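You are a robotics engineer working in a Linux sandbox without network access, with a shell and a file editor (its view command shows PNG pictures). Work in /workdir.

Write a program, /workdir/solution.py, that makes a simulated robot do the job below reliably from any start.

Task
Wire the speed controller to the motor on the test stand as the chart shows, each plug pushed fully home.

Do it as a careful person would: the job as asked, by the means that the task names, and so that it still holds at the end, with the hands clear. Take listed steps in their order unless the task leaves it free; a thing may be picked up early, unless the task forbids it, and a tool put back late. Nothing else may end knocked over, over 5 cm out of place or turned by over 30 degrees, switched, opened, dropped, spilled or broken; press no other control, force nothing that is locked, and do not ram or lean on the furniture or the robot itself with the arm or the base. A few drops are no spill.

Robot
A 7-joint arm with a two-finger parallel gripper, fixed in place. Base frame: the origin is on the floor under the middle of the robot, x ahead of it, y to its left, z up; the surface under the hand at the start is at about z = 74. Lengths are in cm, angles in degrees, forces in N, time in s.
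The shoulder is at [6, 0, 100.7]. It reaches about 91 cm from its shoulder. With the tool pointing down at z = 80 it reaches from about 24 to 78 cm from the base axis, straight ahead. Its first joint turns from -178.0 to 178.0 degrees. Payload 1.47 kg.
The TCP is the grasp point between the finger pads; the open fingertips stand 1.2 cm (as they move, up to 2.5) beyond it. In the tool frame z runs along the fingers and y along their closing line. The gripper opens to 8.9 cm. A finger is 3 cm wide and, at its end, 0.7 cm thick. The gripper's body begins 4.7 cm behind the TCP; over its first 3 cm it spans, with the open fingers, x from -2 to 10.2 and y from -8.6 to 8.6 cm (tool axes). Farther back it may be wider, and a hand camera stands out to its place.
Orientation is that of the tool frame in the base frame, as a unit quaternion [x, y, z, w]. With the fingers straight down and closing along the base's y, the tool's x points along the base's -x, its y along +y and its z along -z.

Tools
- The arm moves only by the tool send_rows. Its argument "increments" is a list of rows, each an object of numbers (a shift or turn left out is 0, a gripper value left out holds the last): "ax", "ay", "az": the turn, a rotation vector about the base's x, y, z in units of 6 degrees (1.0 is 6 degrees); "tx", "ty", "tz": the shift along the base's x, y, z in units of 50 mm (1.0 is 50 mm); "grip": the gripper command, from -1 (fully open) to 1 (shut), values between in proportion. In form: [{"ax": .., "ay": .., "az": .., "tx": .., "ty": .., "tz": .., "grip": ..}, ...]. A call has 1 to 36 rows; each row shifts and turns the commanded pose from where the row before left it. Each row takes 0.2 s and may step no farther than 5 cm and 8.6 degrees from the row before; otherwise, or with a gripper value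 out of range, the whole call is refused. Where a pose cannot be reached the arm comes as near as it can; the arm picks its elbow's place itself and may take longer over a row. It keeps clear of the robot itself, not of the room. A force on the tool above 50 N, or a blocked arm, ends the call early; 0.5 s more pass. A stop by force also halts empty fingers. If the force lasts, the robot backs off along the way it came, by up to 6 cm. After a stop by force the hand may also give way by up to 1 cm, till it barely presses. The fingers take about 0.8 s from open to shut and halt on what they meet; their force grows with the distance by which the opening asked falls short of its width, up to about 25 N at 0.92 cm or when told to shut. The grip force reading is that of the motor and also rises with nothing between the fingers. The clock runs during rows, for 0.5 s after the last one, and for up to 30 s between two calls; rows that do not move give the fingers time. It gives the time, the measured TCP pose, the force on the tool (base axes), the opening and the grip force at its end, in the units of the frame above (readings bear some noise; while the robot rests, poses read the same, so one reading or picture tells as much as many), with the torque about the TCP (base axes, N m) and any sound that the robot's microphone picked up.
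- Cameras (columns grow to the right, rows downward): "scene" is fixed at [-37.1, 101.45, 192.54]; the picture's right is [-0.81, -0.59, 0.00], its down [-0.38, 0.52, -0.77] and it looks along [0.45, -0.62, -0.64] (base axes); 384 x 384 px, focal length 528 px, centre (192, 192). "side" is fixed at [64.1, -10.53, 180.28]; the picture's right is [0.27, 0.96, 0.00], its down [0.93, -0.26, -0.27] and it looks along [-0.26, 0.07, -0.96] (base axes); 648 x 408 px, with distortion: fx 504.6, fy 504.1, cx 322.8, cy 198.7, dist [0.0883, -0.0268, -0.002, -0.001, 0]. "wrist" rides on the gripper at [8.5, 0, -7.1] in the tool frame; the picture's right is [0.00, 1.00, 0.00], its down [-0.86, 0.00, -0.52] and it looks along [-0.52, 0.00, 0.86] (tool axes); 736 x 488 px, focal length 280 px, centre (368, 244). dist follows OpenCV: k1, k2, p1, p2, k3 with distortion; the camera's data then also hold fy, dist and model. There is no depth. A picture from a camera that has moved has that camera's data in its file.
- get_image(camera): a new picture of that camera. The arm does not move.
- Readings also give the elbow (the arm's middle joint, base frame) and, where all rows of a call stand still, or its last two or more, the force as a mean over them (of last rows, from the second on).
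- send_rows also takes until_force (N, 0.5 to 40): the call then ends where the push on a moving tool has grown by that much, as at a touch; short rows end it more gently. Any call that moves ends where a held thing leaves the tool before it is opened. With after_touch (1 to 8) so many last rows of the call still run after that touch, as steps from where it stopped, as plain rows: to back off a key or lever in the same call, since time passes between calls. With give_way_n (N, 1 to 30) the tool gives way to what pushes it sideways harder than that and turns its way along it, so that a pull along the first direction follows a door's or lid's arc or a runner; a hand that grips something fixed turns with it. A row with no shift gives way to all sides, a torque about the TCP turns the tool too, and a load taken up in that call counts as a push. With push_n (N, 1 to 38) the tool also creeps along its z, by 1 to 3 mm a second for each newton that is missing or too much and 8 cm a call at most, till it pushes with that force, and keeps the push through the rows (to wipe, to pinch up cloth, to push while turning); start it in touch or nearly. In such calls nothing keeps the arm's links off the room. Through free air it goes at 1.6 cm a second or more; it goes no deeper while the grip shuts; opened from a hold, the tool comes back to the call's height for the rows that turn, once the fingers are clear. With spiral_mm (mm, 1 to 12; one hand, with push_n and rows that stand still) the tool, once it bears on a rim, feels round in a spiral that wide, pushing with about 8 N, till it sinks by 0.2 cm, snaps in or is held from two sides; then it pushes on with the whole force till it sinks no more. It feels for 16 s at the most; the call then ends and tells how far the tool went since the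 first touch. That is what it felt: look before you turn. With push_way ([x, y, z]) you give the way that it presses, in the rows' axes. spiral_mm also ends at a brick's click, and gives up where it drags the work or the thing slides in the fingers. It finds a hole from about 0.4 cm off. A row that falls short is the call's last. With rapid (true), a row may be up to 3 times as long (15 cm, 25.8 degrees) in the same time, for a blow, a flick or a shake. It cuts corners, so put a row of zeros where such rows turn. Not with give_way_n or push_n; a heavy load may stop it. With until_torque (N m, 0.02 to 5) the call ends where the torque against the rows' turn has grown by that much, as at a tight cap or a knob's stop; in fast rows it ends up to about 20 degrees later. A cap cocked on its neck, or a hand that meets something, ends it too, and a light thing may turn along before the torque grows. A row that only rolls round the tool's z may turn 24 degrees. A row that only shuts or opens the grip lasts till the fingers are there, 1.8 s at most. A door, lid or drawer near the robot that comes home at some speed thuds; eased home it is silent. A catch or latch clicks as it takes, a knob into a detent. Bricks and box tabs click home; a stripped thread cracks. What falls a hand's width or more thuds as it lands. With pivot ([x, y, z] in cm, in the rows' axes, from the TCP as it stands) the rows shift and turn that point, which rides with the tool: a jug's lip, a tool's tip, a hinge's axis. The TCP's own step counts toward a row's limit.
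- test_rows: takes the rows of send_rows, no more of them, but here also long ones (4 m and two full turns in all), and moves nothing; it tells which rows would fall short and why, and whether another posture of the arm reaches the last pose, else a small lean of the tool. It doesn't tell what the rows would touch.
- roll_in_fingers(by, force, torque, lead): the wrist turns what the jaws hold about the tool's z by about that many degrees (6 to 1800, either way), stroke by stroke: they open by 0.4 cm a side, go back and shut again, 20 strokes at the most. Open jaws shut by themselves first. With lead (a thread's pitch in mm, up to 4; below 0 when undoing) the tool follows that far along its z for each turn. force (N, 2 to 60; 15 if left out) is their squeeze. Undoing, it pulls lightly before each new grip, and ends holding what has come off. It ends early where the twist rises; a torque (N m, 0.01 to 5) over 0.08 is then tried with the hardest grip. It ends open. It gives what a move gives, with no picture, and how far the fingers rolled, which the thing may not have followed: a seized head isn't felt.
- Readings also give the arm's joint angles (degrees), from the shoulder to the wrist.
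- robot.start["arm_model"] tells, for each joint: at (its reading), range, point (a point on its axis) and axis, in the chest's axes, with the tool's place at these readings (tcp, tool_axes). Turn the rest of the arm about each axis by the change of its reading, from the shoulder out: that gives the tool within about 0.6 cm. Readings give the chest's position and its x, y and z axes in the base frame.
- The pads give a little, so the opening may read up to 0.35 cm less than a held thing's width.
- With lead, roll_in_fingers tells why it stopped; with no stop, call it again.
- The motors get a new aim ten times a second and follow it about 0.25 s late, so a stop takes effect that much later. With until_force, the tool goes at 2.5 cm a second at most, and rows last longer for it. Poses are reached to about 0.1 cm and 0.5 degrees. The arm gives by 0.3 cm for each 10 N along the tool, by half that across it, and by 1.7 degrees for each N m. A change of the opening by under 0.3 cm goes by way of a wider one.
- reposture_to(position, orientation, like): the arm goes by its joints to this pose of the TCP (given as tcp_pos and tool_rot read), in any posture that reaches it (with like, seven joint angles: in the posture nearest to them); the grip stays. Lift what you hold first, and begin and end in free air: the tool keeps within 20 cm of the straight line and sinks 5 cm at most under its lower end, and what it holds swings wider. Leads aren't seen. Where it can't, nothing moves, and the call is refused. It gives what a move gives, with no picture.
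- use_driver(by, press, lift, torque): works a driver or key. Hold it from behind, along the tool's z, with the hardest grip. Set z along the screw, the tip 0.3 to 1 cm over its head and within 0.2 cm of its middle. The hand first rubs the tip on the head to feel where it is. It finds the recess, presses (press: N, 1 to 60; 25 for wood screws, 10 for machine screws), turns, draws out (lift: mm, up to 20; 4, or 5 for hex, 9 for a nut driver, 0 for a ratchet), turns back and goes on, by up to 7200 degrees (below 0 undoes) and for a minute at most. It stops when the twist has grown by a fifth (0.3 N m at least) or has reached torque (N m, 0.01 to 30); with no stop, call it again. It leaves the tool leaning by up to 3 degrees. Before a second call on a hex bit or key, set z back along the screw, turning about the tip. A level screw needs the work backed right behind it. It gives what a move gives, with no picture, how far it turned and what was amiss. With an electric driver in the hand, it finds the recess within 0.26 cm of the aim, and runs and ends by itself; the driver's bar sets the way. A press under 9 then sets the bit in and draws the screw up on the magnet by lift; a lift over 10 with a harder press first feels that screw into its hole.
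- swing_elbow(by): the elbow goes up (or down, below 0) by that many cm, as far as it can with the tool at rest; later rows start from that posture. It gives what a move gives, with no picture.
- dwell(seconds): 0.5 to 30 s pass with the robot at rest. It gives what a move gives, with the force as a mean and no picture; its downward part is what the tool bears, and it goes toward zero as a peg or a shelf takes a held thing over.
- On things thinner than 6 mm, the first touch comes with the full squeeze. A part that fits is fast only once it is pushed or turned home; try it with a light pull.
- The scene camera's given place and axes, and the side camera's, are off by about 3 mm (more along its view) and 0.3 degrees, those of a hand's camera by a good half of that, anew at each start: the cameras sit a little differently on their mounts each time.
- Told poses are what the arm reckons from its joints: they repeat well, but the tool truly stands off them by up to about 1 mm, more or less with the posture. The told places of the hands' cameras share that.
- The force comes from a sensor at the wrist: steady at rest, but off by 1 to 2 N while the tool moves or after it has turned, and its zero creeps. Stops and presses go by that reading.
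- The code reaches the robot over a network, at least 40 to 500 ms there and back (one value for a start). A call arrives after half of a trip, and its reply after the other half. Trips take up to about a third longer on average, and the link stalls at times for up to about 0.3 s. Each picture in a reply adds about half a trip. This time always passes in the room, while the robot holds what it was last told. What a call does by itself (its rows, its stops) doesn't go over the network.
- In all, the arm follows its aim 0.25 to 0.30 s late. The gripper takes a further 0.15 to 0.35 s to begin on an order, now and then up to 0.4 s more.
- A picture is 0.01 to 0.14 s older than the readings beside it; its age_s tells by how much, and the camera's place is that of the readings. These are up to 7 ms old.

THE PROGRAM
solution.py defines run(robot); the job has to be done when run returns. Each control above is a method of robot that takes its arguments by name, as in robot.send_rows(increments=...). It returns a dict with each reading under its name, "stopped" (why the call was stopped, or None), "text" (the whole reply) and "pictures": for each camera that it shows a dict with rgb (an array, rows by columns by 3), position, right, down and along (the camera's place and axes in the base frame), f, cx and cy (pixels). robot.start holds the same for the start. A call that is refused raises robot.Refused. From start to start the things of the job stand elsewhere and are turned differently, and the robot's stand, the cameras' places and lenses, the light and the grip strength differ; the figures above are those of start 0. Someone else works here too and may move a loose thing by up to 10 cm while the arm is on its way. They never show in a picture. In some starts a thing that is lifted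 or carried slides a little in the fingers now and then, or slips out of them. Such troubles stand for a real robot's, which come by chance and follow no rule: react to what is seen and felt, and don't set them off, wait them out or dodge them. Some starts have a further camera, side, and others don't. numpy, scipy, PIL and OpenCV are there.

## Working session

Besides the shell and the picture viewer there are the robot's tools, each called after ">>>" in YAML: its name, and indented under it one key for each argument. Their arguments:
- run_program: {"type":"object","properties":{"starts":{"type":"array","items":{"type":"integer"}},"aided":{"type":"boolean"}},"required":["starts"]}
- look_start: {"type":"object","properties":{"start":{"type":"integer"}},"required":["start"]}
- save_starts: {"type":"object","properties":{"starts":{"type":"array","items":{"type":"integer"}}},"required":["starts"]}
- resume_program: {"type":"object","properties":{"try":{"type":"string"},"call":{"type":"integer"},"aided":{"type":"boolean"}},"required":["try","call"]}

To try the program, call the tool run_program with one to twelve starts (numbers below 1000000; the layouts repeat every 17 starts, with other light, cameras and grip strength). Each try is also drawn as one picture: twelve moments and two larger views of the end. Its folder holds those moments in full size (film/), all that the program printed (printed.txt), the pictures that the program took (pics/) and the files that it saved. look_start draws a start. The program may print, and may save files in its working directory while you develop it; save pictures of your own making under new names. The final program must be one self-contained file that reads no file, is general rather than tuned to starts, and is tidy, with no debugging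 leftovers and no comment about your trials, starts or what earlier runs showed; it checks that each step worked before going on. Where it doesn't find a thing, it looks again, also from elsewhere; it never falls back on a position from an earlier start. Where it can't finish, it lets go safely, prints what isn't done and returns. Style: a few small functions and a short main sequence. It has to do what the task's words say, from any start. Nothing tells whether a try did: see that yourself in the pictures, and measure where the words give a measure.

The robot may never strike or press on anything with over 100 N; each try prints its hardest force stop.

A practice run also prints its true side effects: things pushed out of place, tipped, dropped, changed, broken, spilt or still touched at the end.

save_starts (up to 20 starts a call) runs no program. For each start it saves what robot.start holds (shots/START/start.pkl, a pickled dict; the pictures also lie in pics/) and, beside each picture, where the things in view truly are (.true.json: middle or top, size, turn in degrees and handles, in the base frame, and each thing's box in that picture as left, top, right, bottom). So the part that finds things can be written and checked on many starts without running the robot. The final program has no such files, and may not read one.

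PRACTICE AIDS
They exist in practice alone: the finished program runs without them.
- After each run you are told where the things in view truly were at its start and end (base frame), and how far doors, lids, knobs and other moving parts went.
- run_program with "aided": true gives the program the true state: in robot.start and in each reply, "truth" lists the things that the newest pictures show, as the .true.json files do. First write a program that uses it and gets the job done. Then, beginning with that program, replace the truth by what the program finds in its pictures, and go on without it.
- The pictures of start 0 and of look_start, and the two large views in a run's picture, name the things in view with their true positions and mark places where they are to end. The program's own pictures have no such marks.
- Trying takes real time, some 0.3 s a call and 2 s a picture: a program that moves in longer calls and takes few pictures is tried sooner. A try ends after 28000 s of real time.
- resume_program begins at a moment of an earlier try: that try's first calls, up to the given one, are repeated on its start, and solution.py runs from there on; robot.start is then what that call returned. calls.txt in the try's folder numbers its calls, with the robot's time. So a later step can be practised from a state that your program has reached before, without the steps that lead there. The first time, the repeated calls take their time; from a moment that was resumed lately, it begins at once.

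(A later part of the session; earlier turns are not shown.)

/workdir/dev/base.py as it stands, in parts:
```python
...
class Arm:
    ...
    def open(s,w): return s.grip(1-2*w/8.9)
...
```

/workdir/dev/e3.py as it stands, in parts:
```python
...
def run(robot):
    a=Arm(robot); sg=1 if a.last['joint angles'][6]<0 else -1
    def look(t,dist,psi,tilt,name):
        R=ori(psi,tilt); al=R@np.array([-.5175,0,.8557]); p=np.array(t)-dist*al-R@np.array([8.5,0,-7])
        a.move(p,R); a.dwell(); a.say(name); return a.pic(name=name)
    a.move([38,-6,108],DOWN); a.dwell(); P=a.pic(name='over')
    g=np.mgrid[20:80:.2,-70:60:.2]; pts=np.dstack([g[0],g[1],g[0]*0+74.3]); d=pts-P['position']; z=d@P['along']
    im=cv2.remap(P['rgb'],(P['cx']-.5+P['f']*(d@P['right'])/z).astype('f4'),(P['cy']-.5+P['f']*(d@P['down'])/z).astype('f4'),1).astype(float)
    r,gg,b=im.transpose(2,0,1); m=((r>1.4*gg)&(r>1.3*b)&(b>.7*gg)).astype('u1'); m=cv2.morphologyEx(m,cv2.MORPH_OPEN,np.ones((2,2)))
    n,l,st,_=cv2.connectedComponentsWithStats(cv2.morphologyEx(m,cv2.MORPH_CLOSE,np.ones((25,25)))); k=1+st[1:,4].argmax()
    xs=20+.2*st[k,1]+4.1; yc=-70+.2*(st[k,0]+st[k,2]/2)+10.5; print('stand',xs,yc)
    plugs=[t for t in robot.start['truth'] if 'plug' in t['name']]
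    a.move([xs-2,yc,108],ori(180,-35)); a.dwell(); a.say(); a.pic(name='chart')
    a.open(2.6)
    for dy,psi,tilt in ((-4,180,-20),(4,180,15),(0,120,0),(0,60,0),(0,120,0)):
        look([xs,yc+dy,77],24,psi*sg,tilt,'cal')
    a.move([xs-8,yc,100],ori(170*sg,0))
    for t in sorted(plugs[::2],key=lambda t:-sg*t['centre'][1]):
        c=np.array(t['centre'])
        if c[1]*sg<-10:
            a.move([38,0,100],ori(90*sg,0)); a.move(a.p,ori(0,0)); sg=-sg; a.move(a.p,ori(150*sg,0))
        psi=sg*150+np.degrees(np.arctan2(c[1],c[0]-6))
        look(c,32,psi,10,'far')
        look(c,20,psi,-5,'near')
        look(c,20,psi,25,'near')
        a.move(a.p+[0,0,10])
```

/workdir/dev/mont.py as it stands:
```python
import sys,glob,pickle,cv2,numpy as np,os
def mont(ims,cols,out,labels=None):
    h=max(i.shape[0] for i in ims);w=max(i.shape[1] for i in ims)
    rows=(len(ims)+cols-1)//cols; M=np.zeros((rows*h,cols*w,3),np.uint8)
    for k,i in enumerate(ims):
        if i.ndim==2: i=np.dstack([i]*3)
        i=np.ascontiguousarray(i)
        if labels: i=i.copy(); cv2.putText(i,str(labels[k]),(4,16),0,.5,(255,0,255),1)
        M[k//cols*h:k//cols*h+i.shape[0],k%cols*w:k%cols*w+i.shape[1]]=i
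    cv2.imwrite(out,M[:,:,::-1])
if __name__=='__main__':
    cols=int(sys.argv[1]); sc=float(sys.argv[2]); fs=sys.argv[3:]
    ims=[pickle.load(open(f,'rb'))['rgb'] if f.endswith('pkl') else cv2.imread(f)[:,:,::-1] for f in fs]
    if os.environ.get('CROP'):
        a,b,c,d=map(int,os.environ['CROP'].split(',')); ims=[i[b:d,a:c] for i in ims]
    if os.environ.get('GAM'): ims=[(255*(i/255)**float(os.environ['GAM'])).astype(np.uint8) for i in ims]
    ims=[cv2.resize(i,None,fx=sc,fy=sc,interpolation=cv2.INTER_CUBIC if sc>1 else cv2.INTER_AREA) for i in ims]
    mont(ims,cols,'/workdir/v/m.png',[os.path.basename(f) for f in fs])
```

```bash
cd /workdir; mkdir -p src; cat > src/a_head.py <<'E'
"""Wire the speed controller to the motor as the chart shows.

The plugs lie flat and the sockets face up, so each plug is gripped with the hand leaning
along it, tipped upright and pushed home. A plug that cannot be gripped that way where it
lies is first moved to a free spot. Lengths are in cm, angles in degrees, forces in N.
"""
from dataclasses import dataclass, replace
from itertools import product

import cv2
import numpy as np
from scipy import ndimage
from scipy.optimize import least_squares
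from scipy.spatial.transform import Rotation

UP = np.array([0.0, 0.0, 1.0])

# Leads
HUES = {"blue": (220, 18), "yellow": (48, 12), "orange": (22, 10)}
BODY, PIN = 2.4, 1.0
BULLET_SECTION, SENSOR_SECTION = (1.1, 1.1), (1.7, 1.0)
LEAD_REACH = 33.0

# Test stand; the sockets are listed from the motor's end to the controller's
LABELS = {"motor": ("C", "B", "A", "sensor"), "controller": ("sensor", "C", "B", "A")}
SOCKET_PITCH, BLOCK_PITCH, BLOCK_HEIGHT = 3.3, 21.0, 3.0

# Hand, in tool axes
FINGER_END, FINGER_HALF = 2.5, 1.5
CAMERA_AT, CAMERA_ALONG = np.array([8.5, 0.0, -7.0]), np.array([-0.52, 0.0, 0.855])
LEAN = 55.0


class Setback(Exception):
    """A step did not work out and may be tried afresh."""


# ---------------------------------------------------------------- geometry

def turned(yaw, pitch=0.0, roll=0.0):
    return Rotation.from_euler("ZYX", [yaw, pitch, roll], degrees=True).as_matrix()


def bearing(vector):
    return float(np.degrees(np.arctan2(vector[1], vector[0])))


def nearest_turn(angle, to=0.0):
    return to + (angle - to + 180) % 360 - 180


def apart(a, b):
    return float(np.linalg.norm(np.subtract(a, b)))


def lattice(xs, ys, zs):
    return np.array(list(product(xs, ys, zs)), float)


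def sheet(origin, axes, xs, ys, step):
    """A grid of points in a frame's xy plane; rows run along x and columns along y."""
    x, y = np.meshgrid(np.arange(xs[0], xs[1] + step / 2, step),
                       np.arange(ys[0], ys[1] + step / 2, step), indexing="ij")
    return origin + x[..., None] * axes[:, 0] + y[..., None] * axes[:, 1]


def ramp(value, low, high):
    return np.clip((value - low) / (high - low), 0, 1)


def largest_patch(mask):
    labels, count = ndimage.label(mask)
    return labels == 1 + np.bincount(labels.ravel())[1:].argmax() if count else mask


@dataclass
class Pose:
    """A tool pose with a level closing line.

    heading points to the camera's side and counts on past 180 as the wrist winds up;
    tilt leans the fingers from straight down toward that side.
    """
    at: np.ndarray
    heading: float
    tilt: float

    @property
    def axes(self):
        return turned(self.heading, -self.tilt, 180)

    def shifted(self, by):
        return replace(self, at=self.at + by)


def pose_with(tool_point, place, heading, tilt):
    """The pose that brings a point riding with the tool to a place."""
    pose = Pose(place, heading, tilt)
    return pose.shifted(-pose.axes @ tool_point)


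def viewpoint(target, distance, heading, tilt):
    return pose_with(CAMERA_AT + distance * CAMERA_ALONG, target, heading, tilt)


@dataclass
class Plug:
    """A plug's body: x runs toward the pin and y across its width."""
    colour: str
    at: np.ndarray
    yaw: float
    pitch: float = 0.0
    roll: float = 0.0
    match: float = 0.0

    @property
    def axes(self):
        return turned(self.yaw, self.pitch, self.roll)

    @property
    def section(self):
        return SENSOR_SECTION if self.colour == "black" else BULLET_SECTION

    @property
    def on_edge(self):
        return abs(np.sin(np.radians(self.roll))) > 0.7

    @property
    def width(self):
        return self.section[int(self.on_edge)]

    @property
    def height(self):
        return self.section[1 - self.on_edge]

    def ahead(self, by):
        return self.at + by * self.axes[:, 0]


E
cat > src/b_view.py <<'E'
# ---------------------------------------------------------------- pictures

class View:
    """A picture of the hand camera; mount corrects the camera's told place and axes."""

    def __init__(self, picture, tcp, tool_axes, opening, mount):
        self.picture = picture
        self.rgb = cv2.GaussianBlur(picture["rgb"].astype(np.float32), (0, 0), 0.6)
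        self.hue, self.saturation, self.value = cv2.split(cv2.cvtColor(self.rgb, cv2.COLOR_RGB2HSV))
        self.centre = np.array([picture["cx"], picture["cy"]]) - 0.5
        self.remount(mount)
        self.clear = self.past_hand(tcp, tool_axes, opening / 2)
        self.masks = {}

    def remount(self, mount):
        told = np.column_stack([self.picture[name] for name in ("right", "down", "along")])
        self.at = self.picture["position"] + told @ mount[:3]
        self.axes = told @ turned(*mount[3:6])

    def pixels(self, points):
        local = (points - self.at) @ self.axes
        return self.centre + self.picture["f"] * local[..., :2] / np.maximum(local[..., 2:], 0.1)

    def on_level(self, pixels, z):
        slopes = (pixels - self.centre) / self.picture["f"]
        rays = slopes @ self.axes[:, :2].T + self.axes[:, 2]
        return self.at + rays * ((z - self.at[2]) / np.minimum(rays[..., 2], -1e-3))[..., None]

    def sample(self, image, points):
        where = self.pixels(points).astype(np.float32)
        return cv2.remap(image.astype(np.float32), where, None, cv2.INTER_LINEAR)

    def past_hand(self, tcp, tool_axes, gap):
        """1 where the room shows, 0 where the hand hides it."""
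        pad = lattice((-1.6, 1.65), (gap - 0.08, gap + 0.8), (-1.5, FINGER_END + 0.1))
        rib = lattice((-1.0, 1.0), (gap, gap + 1.45), (-1.5, FINGER_END - 0.4))
        link = np.r_[lattice((-1.5, 1.7), (gap, gap + 2.0), (-1.2, -4.5)),
                     lattice((-1.5, 1.2), (gap + 6.0,), (-3.0, -4.5))]
        clear = np.ones(self.value.shape, np.float32)
        for part, side in product((pad, rib, link), (-1, 1)):
            outline = self.pixels(tcp + (part * [1, side, 1]) @ tool_axes.T)
            cv2.fillConvexPoly(clear, cv2.convexHull(outline.round().astype(np.int32)), 0)
        clear[int(0.88 * len(clear)):] = 0
        return clear

    def mask(self, colour):
        """How much of each pixel has a lead's colour."""
        if colour not in self.masks:
            self.masks[colour] = self.clear * (self.dark() if colour == "black" else self.tinted(colour))
        return self.masks[colour]

    def dark(self):
        around = ndimage.grey_closing(cv2.blur(self.value, (5, 5)), size=71)
        grey = ramp(self.saturation * self.value / (around + 1), 0.2, 0.13)
        return ramp(self.value / (around + 1), 0.62, 0.32) * grey

    def tinted(self, colour):
        hue, spread = HUES[colour]
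        strength = self.saturation * (abs(self.hue - hue) < spread) * (self.value > 25)
        near_core = cv2.dilate((strength > 0.6).astype(np.uint8), np.ones((5, 5)))
        return near_core * (ramp(strength, 0.15, 0.68) if colour == "blue" else ramp(strength, 0.4, 0.78))

    def bare(self, table_points):
        """True where a pixel looks like the table, which most of the given points show."""
        smooth = np.log(cv2.blur(self.rgb, (3, 3)) + 2)
        tint = smooth - smooth.mean(axis=2, keepdims=True)
        shown = self.sample(self.clear, table_points) > 0.9
        usual = np.median(self.sample(tint, table_points)[shown], axis=0)
        return (np.linalg.norm(tint - usual, axis=2) < 0.11) & (self.mask("black") < 0.4) & (self.clear > 0)


# ---------------------------------------------------------------- the stand and the chart

class Stand:
    """The two socket blocks. The frame sits on the table midway along the row of sockets,
    with x toward the motor and the controller behind them and y toward the controller."""

    def __init__(self, blocks, top):
        self.blocks, self.top = np.reshape(blocks, (2, 3)), top
        self.table = top - BLOCK_HEIGHT
        self.yaw = bearing(self.blocks[1] - self.blocks[0]) - 90
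        self.at, self.axes = np.r_[self.blocks[:, :2].mean(axis=0), self.table], turned(self.yaw)
        self.sockets = {(unit, label): np.array([x, y, top]) + (k - 1.5) * SOCKET_PITCH * turned(yaw)[:, 1]
                        for unit, (x, y, yaw) in zip(LABELS, self.blocks)
                        for k, label in enumerate(LABELS[unit])}

    def place(self, x, y, z=0.0):
        return self.at + self.axes @ [x, y, z]

    def local(self, points):
        return (points - self.at) @ self.axes


def spot_stand(view, table):
    """The stand's rough place, from its red and blue plates and the blocks on them."""
    points = sheet(table * UP, np.eye(3), (20, 85), (-65, 65), 0.2)
    hue, saturation, _ = cv2.split(cv2.cvtColor(view.sample(view.rgb * view.clear[..., None], points),
                                                cv2.COLOR_RGB2HSV))
    plates = []
    for plate_hue in (2, 210):
        mask = (abs(nearest_turn(hue - plate_hue)) < 13) & (saturation > 0.28) & (saturation < 0.68)
        mask = ndimage.binary_opening(mask, np.ones((4, 4)))
        mask &= largest_patch(ndimage.binary_dilation(mask, iterations=12))
        if mask.sum() < 800:
            return None
        plates.append(np.array(cv2.minAreaRect(points[mask][:, :2].astype(np.float32))[0]))
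    yaw = bearing(plates[1] - plates[0]) - 90
    blocks = [spot_block(view, np.r_[plate, table + BLOCK_HEIGHT], yaw) for plate in plates]
    if min(score for score, _ in blocks) < 0.5:
        return None
    motor, controller = (middle for _, middle in blocks)
    yaw = bearing(controller - motor) - 90
    return Stand([[*motor[:2], yaw], [*controller[:2], yaw]], table + BLOCK_HEIGHT)


def spot_block(view, near, yaw):
    """Match a block's light top with its four dark sockets; gives the score and the row's middle."""
    x, y, _ = sheet(0, np.eye(3), (-1.4, 2.4), (-7.6, 7.6), 0.1).transpose(2, 0, 1)
    holes = np.hypot(x, y % SOCKET_PITCH - SOCKET_PITCH / 2) < 0.35
    pattern = ((x < 1.55) & (abs(y) < 6.95) & ~holes).astype(np.float32)
    found = []
    for angle in yaw + np.arange(-12, 13, 1.5):
        points = sheet(near, turned(angle), (-12, 6), (-13, 13), 0.1)
        edges = [cv2.GaussianBlur(image, (0, 0), 1.5) - cv2.GaussianBlur(image, (0, 0), 6)
                 for image in (view.sample(view.rgb.min(axis=2), points), pattern)]
        _, score, _, (column, row) = cv2.minMaxLoc(cv2.matchTemplate(*edges, cv2.TM_CCOEFF_NORMED))
        found.append((score, points[row + 14, column + 76]))
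    return max(found, key=lambda entry: entry[0])


def hole_middle(view, near, axes):
    """The middle of the empty socket close to a place, or None if it is not in plain view."""
    for _ in range(3):
        points = sheet(near, axes, (-1.1, 1.1), (-0.8, 0.8), 0.025)
        light = view.sample(view.rgb.min(axis=2), points)
        high, low = np.percentile(light, [60, 1])
        if view.sample(view.clear, points).min() < 1 or low > 0.75 * high - 1:
            return None
        weight = ramp((high - light) / (high - low), 0.3, 0.7)
        near = np.tensordot(weight, points, 2) / weight.sum()
    return near if weight.sum() - weight[2:-2, 2:-2].sum() < 0.5 else None


def calibrate(views, stand):
    """Fit the blocks and the camera's mount together to the sockets seen from several sides."""
    sightings = []
    for view, (name, place) in product(views, stand.sockets.items()):
        middle = hole_middle(view, place, stand.axes)
        if middle is not None:
            sightings.append((view, name, view.pixels(middle)))
    if any(sum(name[0] == unit for _, name, _ in sightings) < 6 for unit in LABELS):
        raise Setback("too few sockets are in view")

    def misfit(values):
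        sockets = Stand(values[6:12], values[12]).sockets
        for view in views:
            view.remount(values)
        errors = [view.pixels(sockets[name]) - pixel for view, name, pixel in sightings]
        return np.r_[np.ravel(errors), 1.5 * values[:6]]

    start = np.r_[np.zeros(6), stand.blocks.ravel(), stand.top]
    fit = least_squares(misfit, start, loss="soft_l1", f_scale=0.5)
    if np.median(abs(fit.fun)) > 0.6:
        raise Setback("the sockets do not fit the stand")
    return Stand(fit.x[6:12], fit.x[12]), fit.x[:6]


# ---------------------------------------------------------------- plugs

def plug_pattern(section, yaw, step):
    """Weights that sum to 1 over a plug's body and lead when nothing lies round them."""
    x, y, _ = sheet(0, turned(-yaw), (-3, 3), (-3, 3), step).transpose(2, 0, 1)
    half = section[0] / 2
    body = (abs(x) < BODY / 2) & (abs(y) < half)
    lead = (x < -BODY / 2 - 0.3) & (x > -BODY / 2 - 1.5) & (abs(y) < 0.2)
    flanks = (abs(x) < BODY / 2) & (abs(abs(y) - half - 0.7) < 0.2)
    ends = (abs(abs(x) - BODY / 2 - 0.8) < 0.3) & (abs(abs(y) - half) < 0.15)
    parts = ((1.1, body & (abs(y) > 0.25)), (-0.4, body), (0.3, lead), (-0.5, lead[::-1, ::-1]),
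             (-0.6, flanks), (-0.6, ends))
    return sum(weight * part / part.sum() for weight, part in parts).astype(np.float32)


def spot_plugs(view, colour, around, reach):
    """Likely plugs of a colour on the level of a place and near it, the best first."""
    step, yaws = 0.125, np.arange(0, 360, 15)
    points = sheet(around, np.eye(3), (-reach, reach), (-reach, reach), step)
    mask = view.sample(view.mask(colour), points)
    section = Plug(colour, around, 0).section
    scores = np.array([cv2.filter2D(mask, -1, plug_pattern(section, yaw, step)) for yaw in yaws])
    best = scores.max(axis=0)
    peaks = np.argwhere((best > 0.4) & (best == ndimage.maximum_filter(best, 21)))
    plugs = [Plug(colour, points[i, j], yaws[scores[:, i, j].argmax()], match=best[i, j]) for i, j in peaks]
    return sorted(plugs, key=lambda plug: -plug.match)[:8]


def cover(outline, pixels, blur):
    """How far each pixel lies within the convex hull of some picture points."""
    hull = outline[cv2.convexHull(outline.astype(np.float32), returnPoints=False)[:, 0]]
    normals = (np.roll(hull, -1, axis=0) - hull) @ [[0, -1], [1, 0]]
    normals /= np.linalg.norm(normals, axis=1, keepdims=True) + 1e-9
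    outside = (normals @ pixels.T - (normals * hull).sum(axis=1, keepdims=True)).max(axis=0)
    return 0.5 - 0.5 * np.tanh(outside / blur)


def silhouette(view, plug, pixels, blur):
    """The plug's coloured body and sleeve as the view would show them."""
    def ring(x, radius):
        return [[x, radius * np.cos(a), radius * np.sin(a)] for a in np.arange(8) * np.pi / 4]

    axes, (y, z) = plug.axes, np.array(plug.section) / 2
    body = np.r_[lattice((-BODY / 2, BODY / 2), (0.1 - y, y - 0.1), (-z, z)),
                 lattice((-BODY / 2, BODY / 2), (-y, y), (0.1 - z, z - 0.1))]
    sleeve = np.array(ring(-BODY / 2 + 0.2, 0.42) + ring(-BODY / 2 - 1.5, 0.22))
    pin = lattice((BODY / 2, BODY / 2 + PIN), (0.3 - y, y - 0.3), (-0.23, 0.23))
    body, sleeve, pin = (cover(view.pixels(plug.at + part @ axes.T), pixels, blur) for part in (body, sleeve, pin))
    pin_in_front = ramp((view.at - plug.ahead(BODY / 2)) @ axes[:, 0], -1, 1)
    return np.maximum(body, sleeve) * (1 - pin * pin_in_front)


def fit_plug(views, guess, slack):
    """Fit a plug's outline to pictures. slack gives the expected error of the guess along the
    plug, across it and off its top, and in yaw, pitch and roll; 0 keeps that part fixed."""
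    slack, frame = np.array(slack, float), turned(guess.yaw, guess.pitch)
    windows = []
    for view in views:
        radius = 2.3 * view.picture["f"] / ((guess.at - view.at) @ view.axes[:, 2])
        offsets = lattice(*[np.linspace(-1, 1, 61)] * 2, [0])[:, :2]
        pixels = view.pixels(guess.at) + radius * offsets[np.hypot(*offsets.T) < 1]
        seen, clear = (ndimage.map_coordinates(image, pixels.T[::-1], order=1)
                       for image in (view.mask(guess.colour), view.clear))
        windows.append((view, pixels[clear > 0.99], seen[clear > 0.99]))

    def varied(values):
        change = np.zeros(6)
        change[slack > 0] = values * slack[slack > 0]
        return Plug(guess.colour, guess.at + frame @ change[:3], *(change[3:] + (guess.yaw, guess.pitch, guess.roll)))

    def misfit(values):
        plug = varied(values)
        return np.concatenate([silhouette(view, plug, pixels, 1.3) - seen for view, pixels, seen in windows] + [values])

    plug = varied(least_squares(misfit, np.zeros(np.count_nonzero(slack)), ftol=1e-4, max_nfev=30).x)
    overlaps = []
    for view, pixels, seen in windows:
        drawn = silhouette(view, plug, pixels, 1.3)
        overlaps.append(np.minimum(drawn, seen).sum() / max(np.maximum(drawn, seen).sum(), 250))
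    return replace(plug, match=min(overlaps))


E
cat > /tmp/a.py <<'E'
import sys,time,pickle,glob; sys.path.insert(0,'dev')
from mont import mont
exec(open('src/a_head.py').read()+open('src/b_view.py').read())
np.set_printoptions(precision=2,suppress=True,linewidth=200)
def V(f,m=np.zeros(6)):
    P=pickle.load(open(f,'rb')); return View(P,P['tcp'],P['R'],P['width'],m)
for i in range(17):
    s=pickle.load(open(f'shots/{i}/start.pkl','rb'));v=View(s['pictures']['wrist'],np.array(s['tcp_pos']),Rotation.from_quat(s['tool_rot']).as_matrix(),8.9,np.zeros(6))
    st=spot_stand(v,74); print(i,st and st.blocks.ravel())
ims=[]
for d in sorted(glob.glob('runs/004*')):
    st=spot_stand(V(d+'/p000_over.pkl'),74); t=time.time()
    s2,m=calibrate([V(f) for f in sorted(glob.glob(d+'/p*cal.pkl'))],st); print(d,st.blocks.ravel(),s2.blocks.ravel(),s2.top,m,time.time()-t)
    for k in (7,10,13,16):
        far,a,b=[V(glob.glob(d+f'/p{k+j:03d}*')[0],m) for j in range(3)]
        c=far.on_level(far.centre,74.55)
        t=time.time()
        cands=[p for col in ('blue','yellow','orange','black') for p in spot_plugs(far,col,c,35)]; t1=time.time()-t
        g=min(cands,key=lambda p:apart(p.at,c)); t=time.time()
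        p=fit_plug([a,b],g,(1,1,1,20,20,20)); t2=time.time()-t
        q=fit_plug([b],g,(1,1,0,20,0,0))
        T=[x for x in far.picture['truth'] if 'plug' in x['name']]
        tr=min(T,key=lambda x:apart(x['centre'],c))
        print('  ',g.colour,'%.2f %.2f'%(g.match,p.match),(p.ahead(.5)-tr['centre'])@turned(p.yaw),np.array([nearest_turn(p.yaw-tr['yaw']+90),p.pitch,p.roll]),(q.ahead(.5)-tr['centre'])@turned(p.yaw),'%.1f %.1fs'%(t1,t2),
          ' '.join(('T' if min(apart(x['centre'],y.at) for x in T)<1.2 else 'f')+y.colour[:3]+'%.2f/%.2f'%(y.match,fit_plug([far],y,(1,1,0,20,0,0)).match) for y in cands))
        if k in(7,16):
            o=far.picture['rgb'].copy(); bare=far.bare(sheet(s2.at,s2.axes,(-20,-6),(-40,40),1)); o[bare]=(200,255,200)
            for col,cc in dict(blue=(0,0,255),yellow=(255,255,0),orange=(255,100,0),black=(255,0,255)).items():
                w=far.mask(col)[...,None]; o=(o*(1-w)+w*cc).astype('u1')
            o[far.clear==0]+=60
            ims.append(cv2.resize(o,None,fx=.85,fy=.85))
mont(ims,3,'v/m.png')
E
python3 /tmp/a.py
```

```text
0 [ 46.3  -14.24  -0.01  46.3    6.87  -0.01]
1 [ 41.1 -14.2  -0.   41.1   6.8  -0. ]
2 [ 46.   -13.78   0.    46.     7.12   0.  ]
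3 [ 46.   -29.08   0.    46.    -8.28   0.  ]
4 [ 46.2 -28.8   0.   46.2  -7.9   0. ]
5 None
6 [ 45.9  -19.08   0.    45.9    1.92   0.  ]
7 [ 51.3  -23.74   0.26  51.2   -2.54   0.26]
8 [45.9  -8.86 -0.27 46.   12.14 -0.27]
9 [ 46.   -14.08   0.    46.     7.02   0.  ]
10 [ 56.01 -18.98  -0.26  56.1    1.92  -0.26]
11 [ 51.2  -24.12  -0.    51.2   -3.22  -0.  ]
12 [ 61.2  -19.44  -0.    61.2    1.76  -0.  ]
13 [50.9  -9.17 -0.27 51.   11.84 -0.27]
14 [ 46.2  -18.81   0.27  46.1    2.19   0.27]
15 [ 56.3  -28.68   0.    56.3   -7.58   0.  ]
16 [ 56.   -13.85   0.26  55.9    6.96   0.26]
runs/004_start11 [ 51.3  -23.94   0.27  51.2   -3.14   0.27] [ 51.19 -23.95   0.24  51.08  -2.99   0.21] 76.94670004458202 [ 0.05  0.03 -0.16 -0.08  0.12  0.2 ] 1.6485264301300049
   orange 0.84 0.91 [-0.11 -0.   -0.1 ] [-1.58 -3.06 -2.2 ] [-0.07 -0.    0.05] 1.5 0.0s Tblu0.70/0.72 Tblu0.41/0.79 fyel0.65/0.63 fyel0.55/0.73 Tora0.88/0.90 fora0.86/0.65 Tora0.84/0.89 fora0.70/0.70 fora0.54/0.42 fora0.49/0.38 fora0.46/0.20 fora0.45/0.25 fbla0.68/0.61 fbla0.62/0.61 fbla0.62/0.57 fbla0.58/0.59 fbla0.54/0.76 fbla0.52/0.44 fbla0.49/0.48 fbla0.48/0.92
   blue 0.69 0.83 [-0.1   0.02 -0.21] [-0.03  1.19 -0.4 ] [0.   0.04 0.05] 1.5 0.1s Tblu0.69/0.81 Tblu0.55/0.78 fblu0.50/0.40 fyel0.72/0.77 fyel0.63/0.63 Tora0.88/0.89 Tora0.85/0.90 fora0.85/0.73 fora0.79/0.58 fora0.54/0.27 fora0.49/0.37 fora0.48/0.32 fora0.47/0.34 fbla0.69/0.64 fbla0.68/0.46 fbla0.57/0.60 fbla0.55/0.55 fbla0.49/0.38 fbla0.49/0.26 fbla0.48/0.25 fbla0.45/0.37
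   black 0.78 0.83 [-0.02 -0.15 -0.28] [ 1.2  -2.72 -2.97] [-0.   -0.12  0.05] 1.4 0.1s fblu0.73/0.62 fblu0.50/0.60 fblu0.48/0.29 fblu0.44/0.38 fyel0.42/0.23 fora0.61/0.40 fora0.59/0.42 fora0.56/0.47 Tbla0.80/0.83 fbla0.79/0.74 Tbla0.78/0.81 fbla0.76/0.61 fbla0.66/0.72 fbla0.65/0.70 fbla0.60/0.67 fbla0.60/0.69
   yellow 0.71 0.90 [-0.07 -0.07 -0.19] [-0.58  2.9  -3.35] [-0.03 -0.03  0.05] 1.5 0.1s fblu0.75/0.71 fblu0.65/0.58 fblu0.42/0.23 Tyel0.71/0.85 Tyel0.69/0.87 fyel0.45/0.52 fyel0.45/0.58 fyel0.43/0.36 fyel0.43/0.33 Tbla0.93/0.85 Tbla0.92/0.86 fbla0.69/0.75 fbla0.57/0.37 fbla0.55/0.58 fbla0.53/0.49 fbla0.52/0.39 fbla0.50/0.74
runs/004_start12 [ 61.2  -19.1    0.27  61.1    1.9    0.27] [ 61.16 -18.99   0.16  61.09   1.97   0.14] 76.97903091042336 [-0.    0.05  0.26 -0.01  0.13  0.13] 1.7704870700836182
   yellow 0.76 0.87 [-0.3   0.14 -0.37] [0.71 2.87 5.41] [-0.09  0.03  0.05] 1.4 0.1s fblu0.55/0.33 fblu0.44/0.24 fblu0.43/0.30 fblu0.42/0.43 Tyel0.76/0.84 Tyel0.63/0.86 fyel0.43/0.32 Tbla0.90/0.85 Tbla0.86/0.84 fbla0.62/0.84 fbla0.61/0.83 fbla0.56/0.47 fbla0.53/0.57 fbla0.52/0.78 fbla0.51/0.26
   black 0.88 0.89 [-0.05  0.04 -0.24] [-0.77  3.26 -1.93] [-0.    0.07  0.05] 1.4 0.1s fblu0.65/0.47 fblu0.63/0.54 fblu0.58/0.43 fblu0.57/0.44 fblu0.56/0.48 fblu0.47/0.30 Tyel0.86/0.83 Tyel0.81/0.83 fyel0.50/0.33 fyel0.49/0.33 fyel0.48/0.31 fyel0.47/0.24 fyel0.44/0.28 fyel0.43/0.28 fora0.98/0.34 Tbla0.88/0.88 Tbla0.85/0.88 fbla0.69/0.60 fbla0.67/0.64 fbla0.67/0.66 fbla0.62/0.62 fbla0.57/0.52 fbla0.56/0.50
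   blue 0.75 0.87 [-0.03 -0.01 -0.08] [0.05 3.57 0.65] [ 0.01 -0.02  0.05] 1.4 0.1s Tblu0.75/0.86 Tblu0.63/0.87 fblu0.54/0.46 fblu0.52/0.52 fblu0.49/0.37 fblu0.49/0.39 fblu0.48/0.65 fblu0.48/0.35 Tora0.92/0.83 Tora0.79/0.82 fora0.50/0.29 fbla0.70/0.61 fbla0.67/0.84 fbla0.65/0.68 fbla0.64/0.83 fbla0.60/0.46 fbla0.51/0.57 fbla0.50/0.61 fbla0.45/0.32
   orange 0.85 0.86 [-0.18  0.02 -0.1 ] [-0.37  6.15 -2.14] [-0.11  0.05  0.05] 1.4 0.1s Tblu0.81/0.86 Tblu0.77/0.86 fblu0.57/0.38 fblu0.55/0.35 fblu0.54/0.33 fblu0.52/0.34 fblu0.52/0.35 fblu0.51/0.35 fyel0.67/0.72 fyel0.62/0.62 Tora0.85/0.87 Tora0.70/0.88 fora0.61/0.53 fora0.59/0.58 fora0.53/0.40 fora0.43/0.31 fora0.41/0.27 fora0.40/0.16 fbla0.66/0.48 fbla0.61/0.49 fbla0.56/0.65 fbla0.56/0.43 fbla0.54/0.30 fbla0.54/0.35 fbla0.52/0.33 fbla0.51/0.29
runs/004_start14 [ 46.1  -18.82   0.27  46.     1.98   0.27] [ 46.14 -18.99   0.23  46.06   1.98   0.19] 76.91228604570576 [-0.14  0.   -0.02  0.01  0.12  0.01] 1.6422533988952637
   yellow 0.64 0.85 [-0.02 -0.02 -0.1 ] [ 0.07 -0.71 -6.37] [-0.03  0.03  0.05] 1.4 0.2s fblu0.73/0.65 fblu0.71/0.71 fblu0.68/0.63 fblu0.48/0.32 Tyel0.64/0.75 Tyel0.59/0.76 Tbla0.87/0.81 fbla0.68/0.57 fbla0.67/0.60 fbla0.66/0.71 fbla0.66/0.70 fbla0.64/0.63 fbla0.61/0.66 fbla0.57/0.59
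   black 0.87 0.85 [-0.02  0.08 -0.23] [0.52 5.62 4.82] [0.04 0.07 0.05] 1.5 0.2s fblu0.82/0.77 fblu0.80/0.72 fblu0.75/0.63 fblu0.55/0.48 Tyel0.61/0.73 Tyel0.56/0.75 fyel0.41/0.28 Tbla0.87/0.85 Tbla0.75/0.84 fbla0.70/0.75 fbla0.70/0.66 fbla0.69/0.62 fbla0.63/0.54 fbla0.61/0.68 fbla0.60/0.64
   blue 0.63 0.83 [-0.06  0.02 -0.11] [-0.25  0.62 -2.74] [-0.02  0.05  0.05] 1.4 0.1s fblu0.71/0.78 Tblu0.65/0.78 Tblu0.63/0.80 fblu0.55/0.65 Tora0.74/0.82 Tora0.67/0.81 fora0.50/0.30 fora0.49/0.32 fora0.42/0.34 fora0.40/0.33 fbla0.65/0.57 fbla0.61/0.64 fbla0.61/0.44 fbla0.60/0.56 fbla0.59/0.47 fbla0.59/0.75 fbla0.55/0.60 fbla0.50/0.43
   orange 0.64 0.86 [-0.07  0.05 -0.15] [-0.58  2.97 -3.58] [-0.03  0.1   0.05] 1.5 0.1s Tblu0.67/0.77 Tblu0.62/0.78 fyel0.64/0.69 fyel0.57/0.59 fora0.82/0.58 fora0.75/0.67 Tora0.65/0.86 Tora0.64/0.81 fora0.41/0.19 fora0.41/0.18 fora0.41/0.32 fbla0.71/0.62 fbla0.66/0.45 fbla0.59/0.67 fbla0.59/0.59 fbla0.57/0.40 fbla0.51/0.48 fbla0.50/0.71 fbla0.48/0.35
runs/004_start2 [ 46.   -13.72  -0.    46.     7.08  -0.  ] [ 46.13 -13.98  -0.02  46.14   7.05   0.01] 77.0307149479576 [-0.16  0.07 -0.07  0.04 -0.01 -0.05] 1.6058979034423828
   orange 0.83 0.88 [-0.11 -0.01 -0.14] [-0.43  2.53  0.81] [-0.03 -0.02  0.05] 1.4 0.0s Tblu0.91/0.79 Tblu0.86/0.77 fblu0.57/0.46 fblu0.50/0.31 fblu0.48/0.41 fblu0.45/0.35 fblu0.40/0.17 fyel0.59/0.57 fyel0.53/0.66 Tora0.83/0.89 fora0.73/0.63 fora0.61/0.64 Tora0.52/0.88 fora0.45/0.37 fora0.44/0.20 fbla0.62/0.73 fbla0.58/0.65 fbla0.58/0.72 fbla0.54/0.41 fbla0.53/0.37 fbla0.53/0.66 fbla0.49/0.56 fbla0.48/0.48
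   blue 0.72 0.83 [-0.07  0.04 -0.05] [-0.47 -1.85  4.29] [-0.04  0.01  0.05] 1.4 0.1s fblu0.88/0.90 Tblu0.72/0.77 Tblu0.53/0.82 fblu0.48/0.37 fyel0.67/0.64 fyel0.66/0.27 fyel0.54/0.83 Tora0.92/0.85 Tora0.92/0.85 fora0.50/0.32 fora0.49/0.30 fora0.44/0.34 fbla0.65/0.45 fbla0.59/0.61 fbla0.57/0.40 fbla0.57/0.35 fbla0.55/0.52 fbla0.54/0.50 fbla0.54/0.70 fbla0.53/0.48
   yellow 0.80 0.88 [-0.08 -0.08 -0.1 ] [-0.81  2.86 -4.33] [-0.03 -0.05  0.05] 1.4 0.0s fblu0.55/0.80 fblu0.41/0.34 Tyel0.80/0.85 Tyel0.80/0.88 fyel0.47/0.48 fyel0.47/0.32 fyel0.43/0.44 fyel0.43/0.31 fyel0.43/0.48 fora0.65/0.40 fora0.62/0.54 fora0.58/0.47 Tbla0.84/0.78 fbla0.66/0.66 fbla0.59/0.40 Tbla0.59/0.87 fbla0.55/0.58 fbla0.46/0.86 fbla0.44/0.26 fbla0.44/0.55
   black 0.87 0.87 [-0.04  0.1  -0.26] [-0.04  2.23  4.31] [0.02 0.07 0.05] 1.5 0.2s fblu0.78/0.74 fblu0.77/0.74 fblu0.67/0.61 fblu0.57/0.62 Tyel0.87/0.89 Tyel0.80/0.87 fyel0.57/0.44 fyel0.49/0.35 fyel0.49/0.45 fyel0.47/0.32 Tbla0.87/0.85 Tbla0.72/0.83 fbla0.69/0.62 fbla0.69/0.68 fbla0.60/0.70 fbla0.59/0.53 fbla0.57/0.55 fbla0.56/0.70
runs/004_start5 [61.   -8.68 -0.   61.   12.22 -0.  ] [61.1  -8.89  0.62 60.84 12.03  0.53] 77.01447071757843 [-0.07  0.5  -0.06 -0.74 -0.27  0.79] 1.6582896709442139
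   yellow 0.66 0.86 [-0.02 -0.08 -0.45] [ 0.47  4.09 -0.84] [ 0.11 -0.07  0.05] 1.5 0.1s fblu0.65/0.58 fblu0.49/0.42 fblu0.42/0.36 Tyel0.66/0.82 Tyel0.58/0.86 fyel0.41/0.34 Tbla0.82/0.81 fbla0.75/0.67 fbla0.62/0.72 fbla0.58/0.66 fbla0.58/0.58 fbla0.57/0.55 fbla0.57/0.54 fbla0.55/0.61
   black 0.81 0.87 [ 0.08 -0.01 -0.34] [ 0.16 -0.71 -0.99] [0.13 0.04 0.05] 1.5 0.1s fblu0.67/0.64 fblu0.54/0.40 Tyel0.66/0.80 Tyel0.65/0.83 fyel0.44/0.36 fora0.46/0.46 fora0.45/0.41 Tbla0.81/0.86 fbla0.77/0.70 fbla0.70/0.62 Tbla0.65/0.86 fbla0.59/0.55 fbla0.54/0.57 fbla0.54/0.58 fbla0.53/0.43
   blue 0.59 0.79 [-0.22 -0.1   0.  ] [ 0.75 -3.21 -3.61] [-0.22 -0.05  0.05] 1.4 0.3s Tblu0.59/0.74 Tblu0.57/0.76 Tora0.67/0.89 fbla0.74/0.75 fbla0.56/0.61 fbla0.52/0.59 fbla0.46/0.33 fbla0.45/0.58 fbla0.44/0.34 fbla0.41/0.65
   orange 0.79 0.89 [-0.14 -0.05  0.18] [-0.18  4.9  -0.89] [-0.21 -0.03 -0.05] 1.4 0.2s Tblu0.63/0.78 Tblu0.60/0.81 fblu0.49/0.29 fblu0.43/0.29 fyel0.72/0.77 fyel0.63/0.64 Tora0.79/0.90 Tora0.78/0.89 fora0.68/0.56 fora0.57/0.51 fora0.54/0.59 fora0.47/0.24 fbla0.64/0.64 fbla0.64/0.46 fbla0.62/0.64 fbla0.60/0.67 fbla0.56/0.40 fbla0.55/0.44 fbla0.53/0.49 fbla0.49/0.32
runs/004_start8 [45.9  -8.88  0.   45.9  12.12  0.  ] [46.03 -9.01 -0.08 46.05 11.99 -0.07] 76.91552645841305 [-0.07  0.05  0.12 -0.09 -0.1  -0.08] 1.6100127696990967
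   orange 0.81 0.86 [ 0.05 -0.04 -0.1 ] [0.17 2.66 0.72] [ 0.1  -0.04  0.05] 1.4 0.0s fyel0.64/0.59 fyel0.44/0.67 Tora0.81/0.86 fora0.74/0.74 fora0.71/0.58 Tora0.70/0.85 fora0.53/0.38 fora0.46/0.32 fora0.45/0.28 fora0.44/0.17 fbla0.62/0.57 fbla0.62/0.47 fbla0.61/0.62 fbla0.60/0.57 fbla0.60/0.71 fbla0.56/0.87 fbla0.53/0.56 fbla0.53/0.53
   blue 0.73 0.85 [ 0.07  0.02 -0.07] [-0.03  2.81 -0.74] [0.1  0.02 0.05] 1.4 0.1s Tblu0.73/0.84 Tblu0.65/0.83 fblu0.49/0.36 fyel0.65/0.73 fyel0.63/0.64 Tora0.94/0.87 Tora0.88/0.88 fora0.78/0.61 fora0.76/0.71 fora0.56/0.39 fora0.55/0.37 fora0.50/0.33 fora0.49/0.30 fbla0.73/0.48 fbla0.63/0.63 fbla0.60/0.70 fbla0.57/0.48 fbla0.56/0.40 fbla0.54/0.53 fbla0.50/0.52 fbla0.50/0.37
   black 0.88 0.87 [ 0.08  0.05 -0.22] [0.24 3.35 0.83] [0.12 0.05 0.05] 1.4 0.2s fblu0.77/0.66 fblu0.61/0.39 fblu0.57/0.61 fyel0.43/0.60 fora0.67/0.38 fora0.58/0.46 Tbla0.88/0.86 Tbla0.88/0.87 fbla0.76/0.67 fbla0.68/0.67 fbla0.60/0.49 fbla0.59/0.62 fbla0.59/0.53 fbla0.58/0.53
   yellow 0.82 0.89 [ 0.03 -0.   -0.11] [ 0.01 -0.68 -6.11] [0.05 0.04 0.05] 1.5 0.1s fblu0.62/0.65 fblu0.61/0.66 fblu0.52/0.56 fblu0.51/0.54 Tyel0.82/0.82 Tyel0.80/0.85 fyel0.45/0.34 fora0.41/0.20 Tbla0.92/0.87 Tbla0.89/0.87 fbla0.65/0.70 fbla0.63/0.61 fbla0.49/0.59 fbla0.48/0.25 fbla0.46/0.25 fbla0.45/0.23
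```

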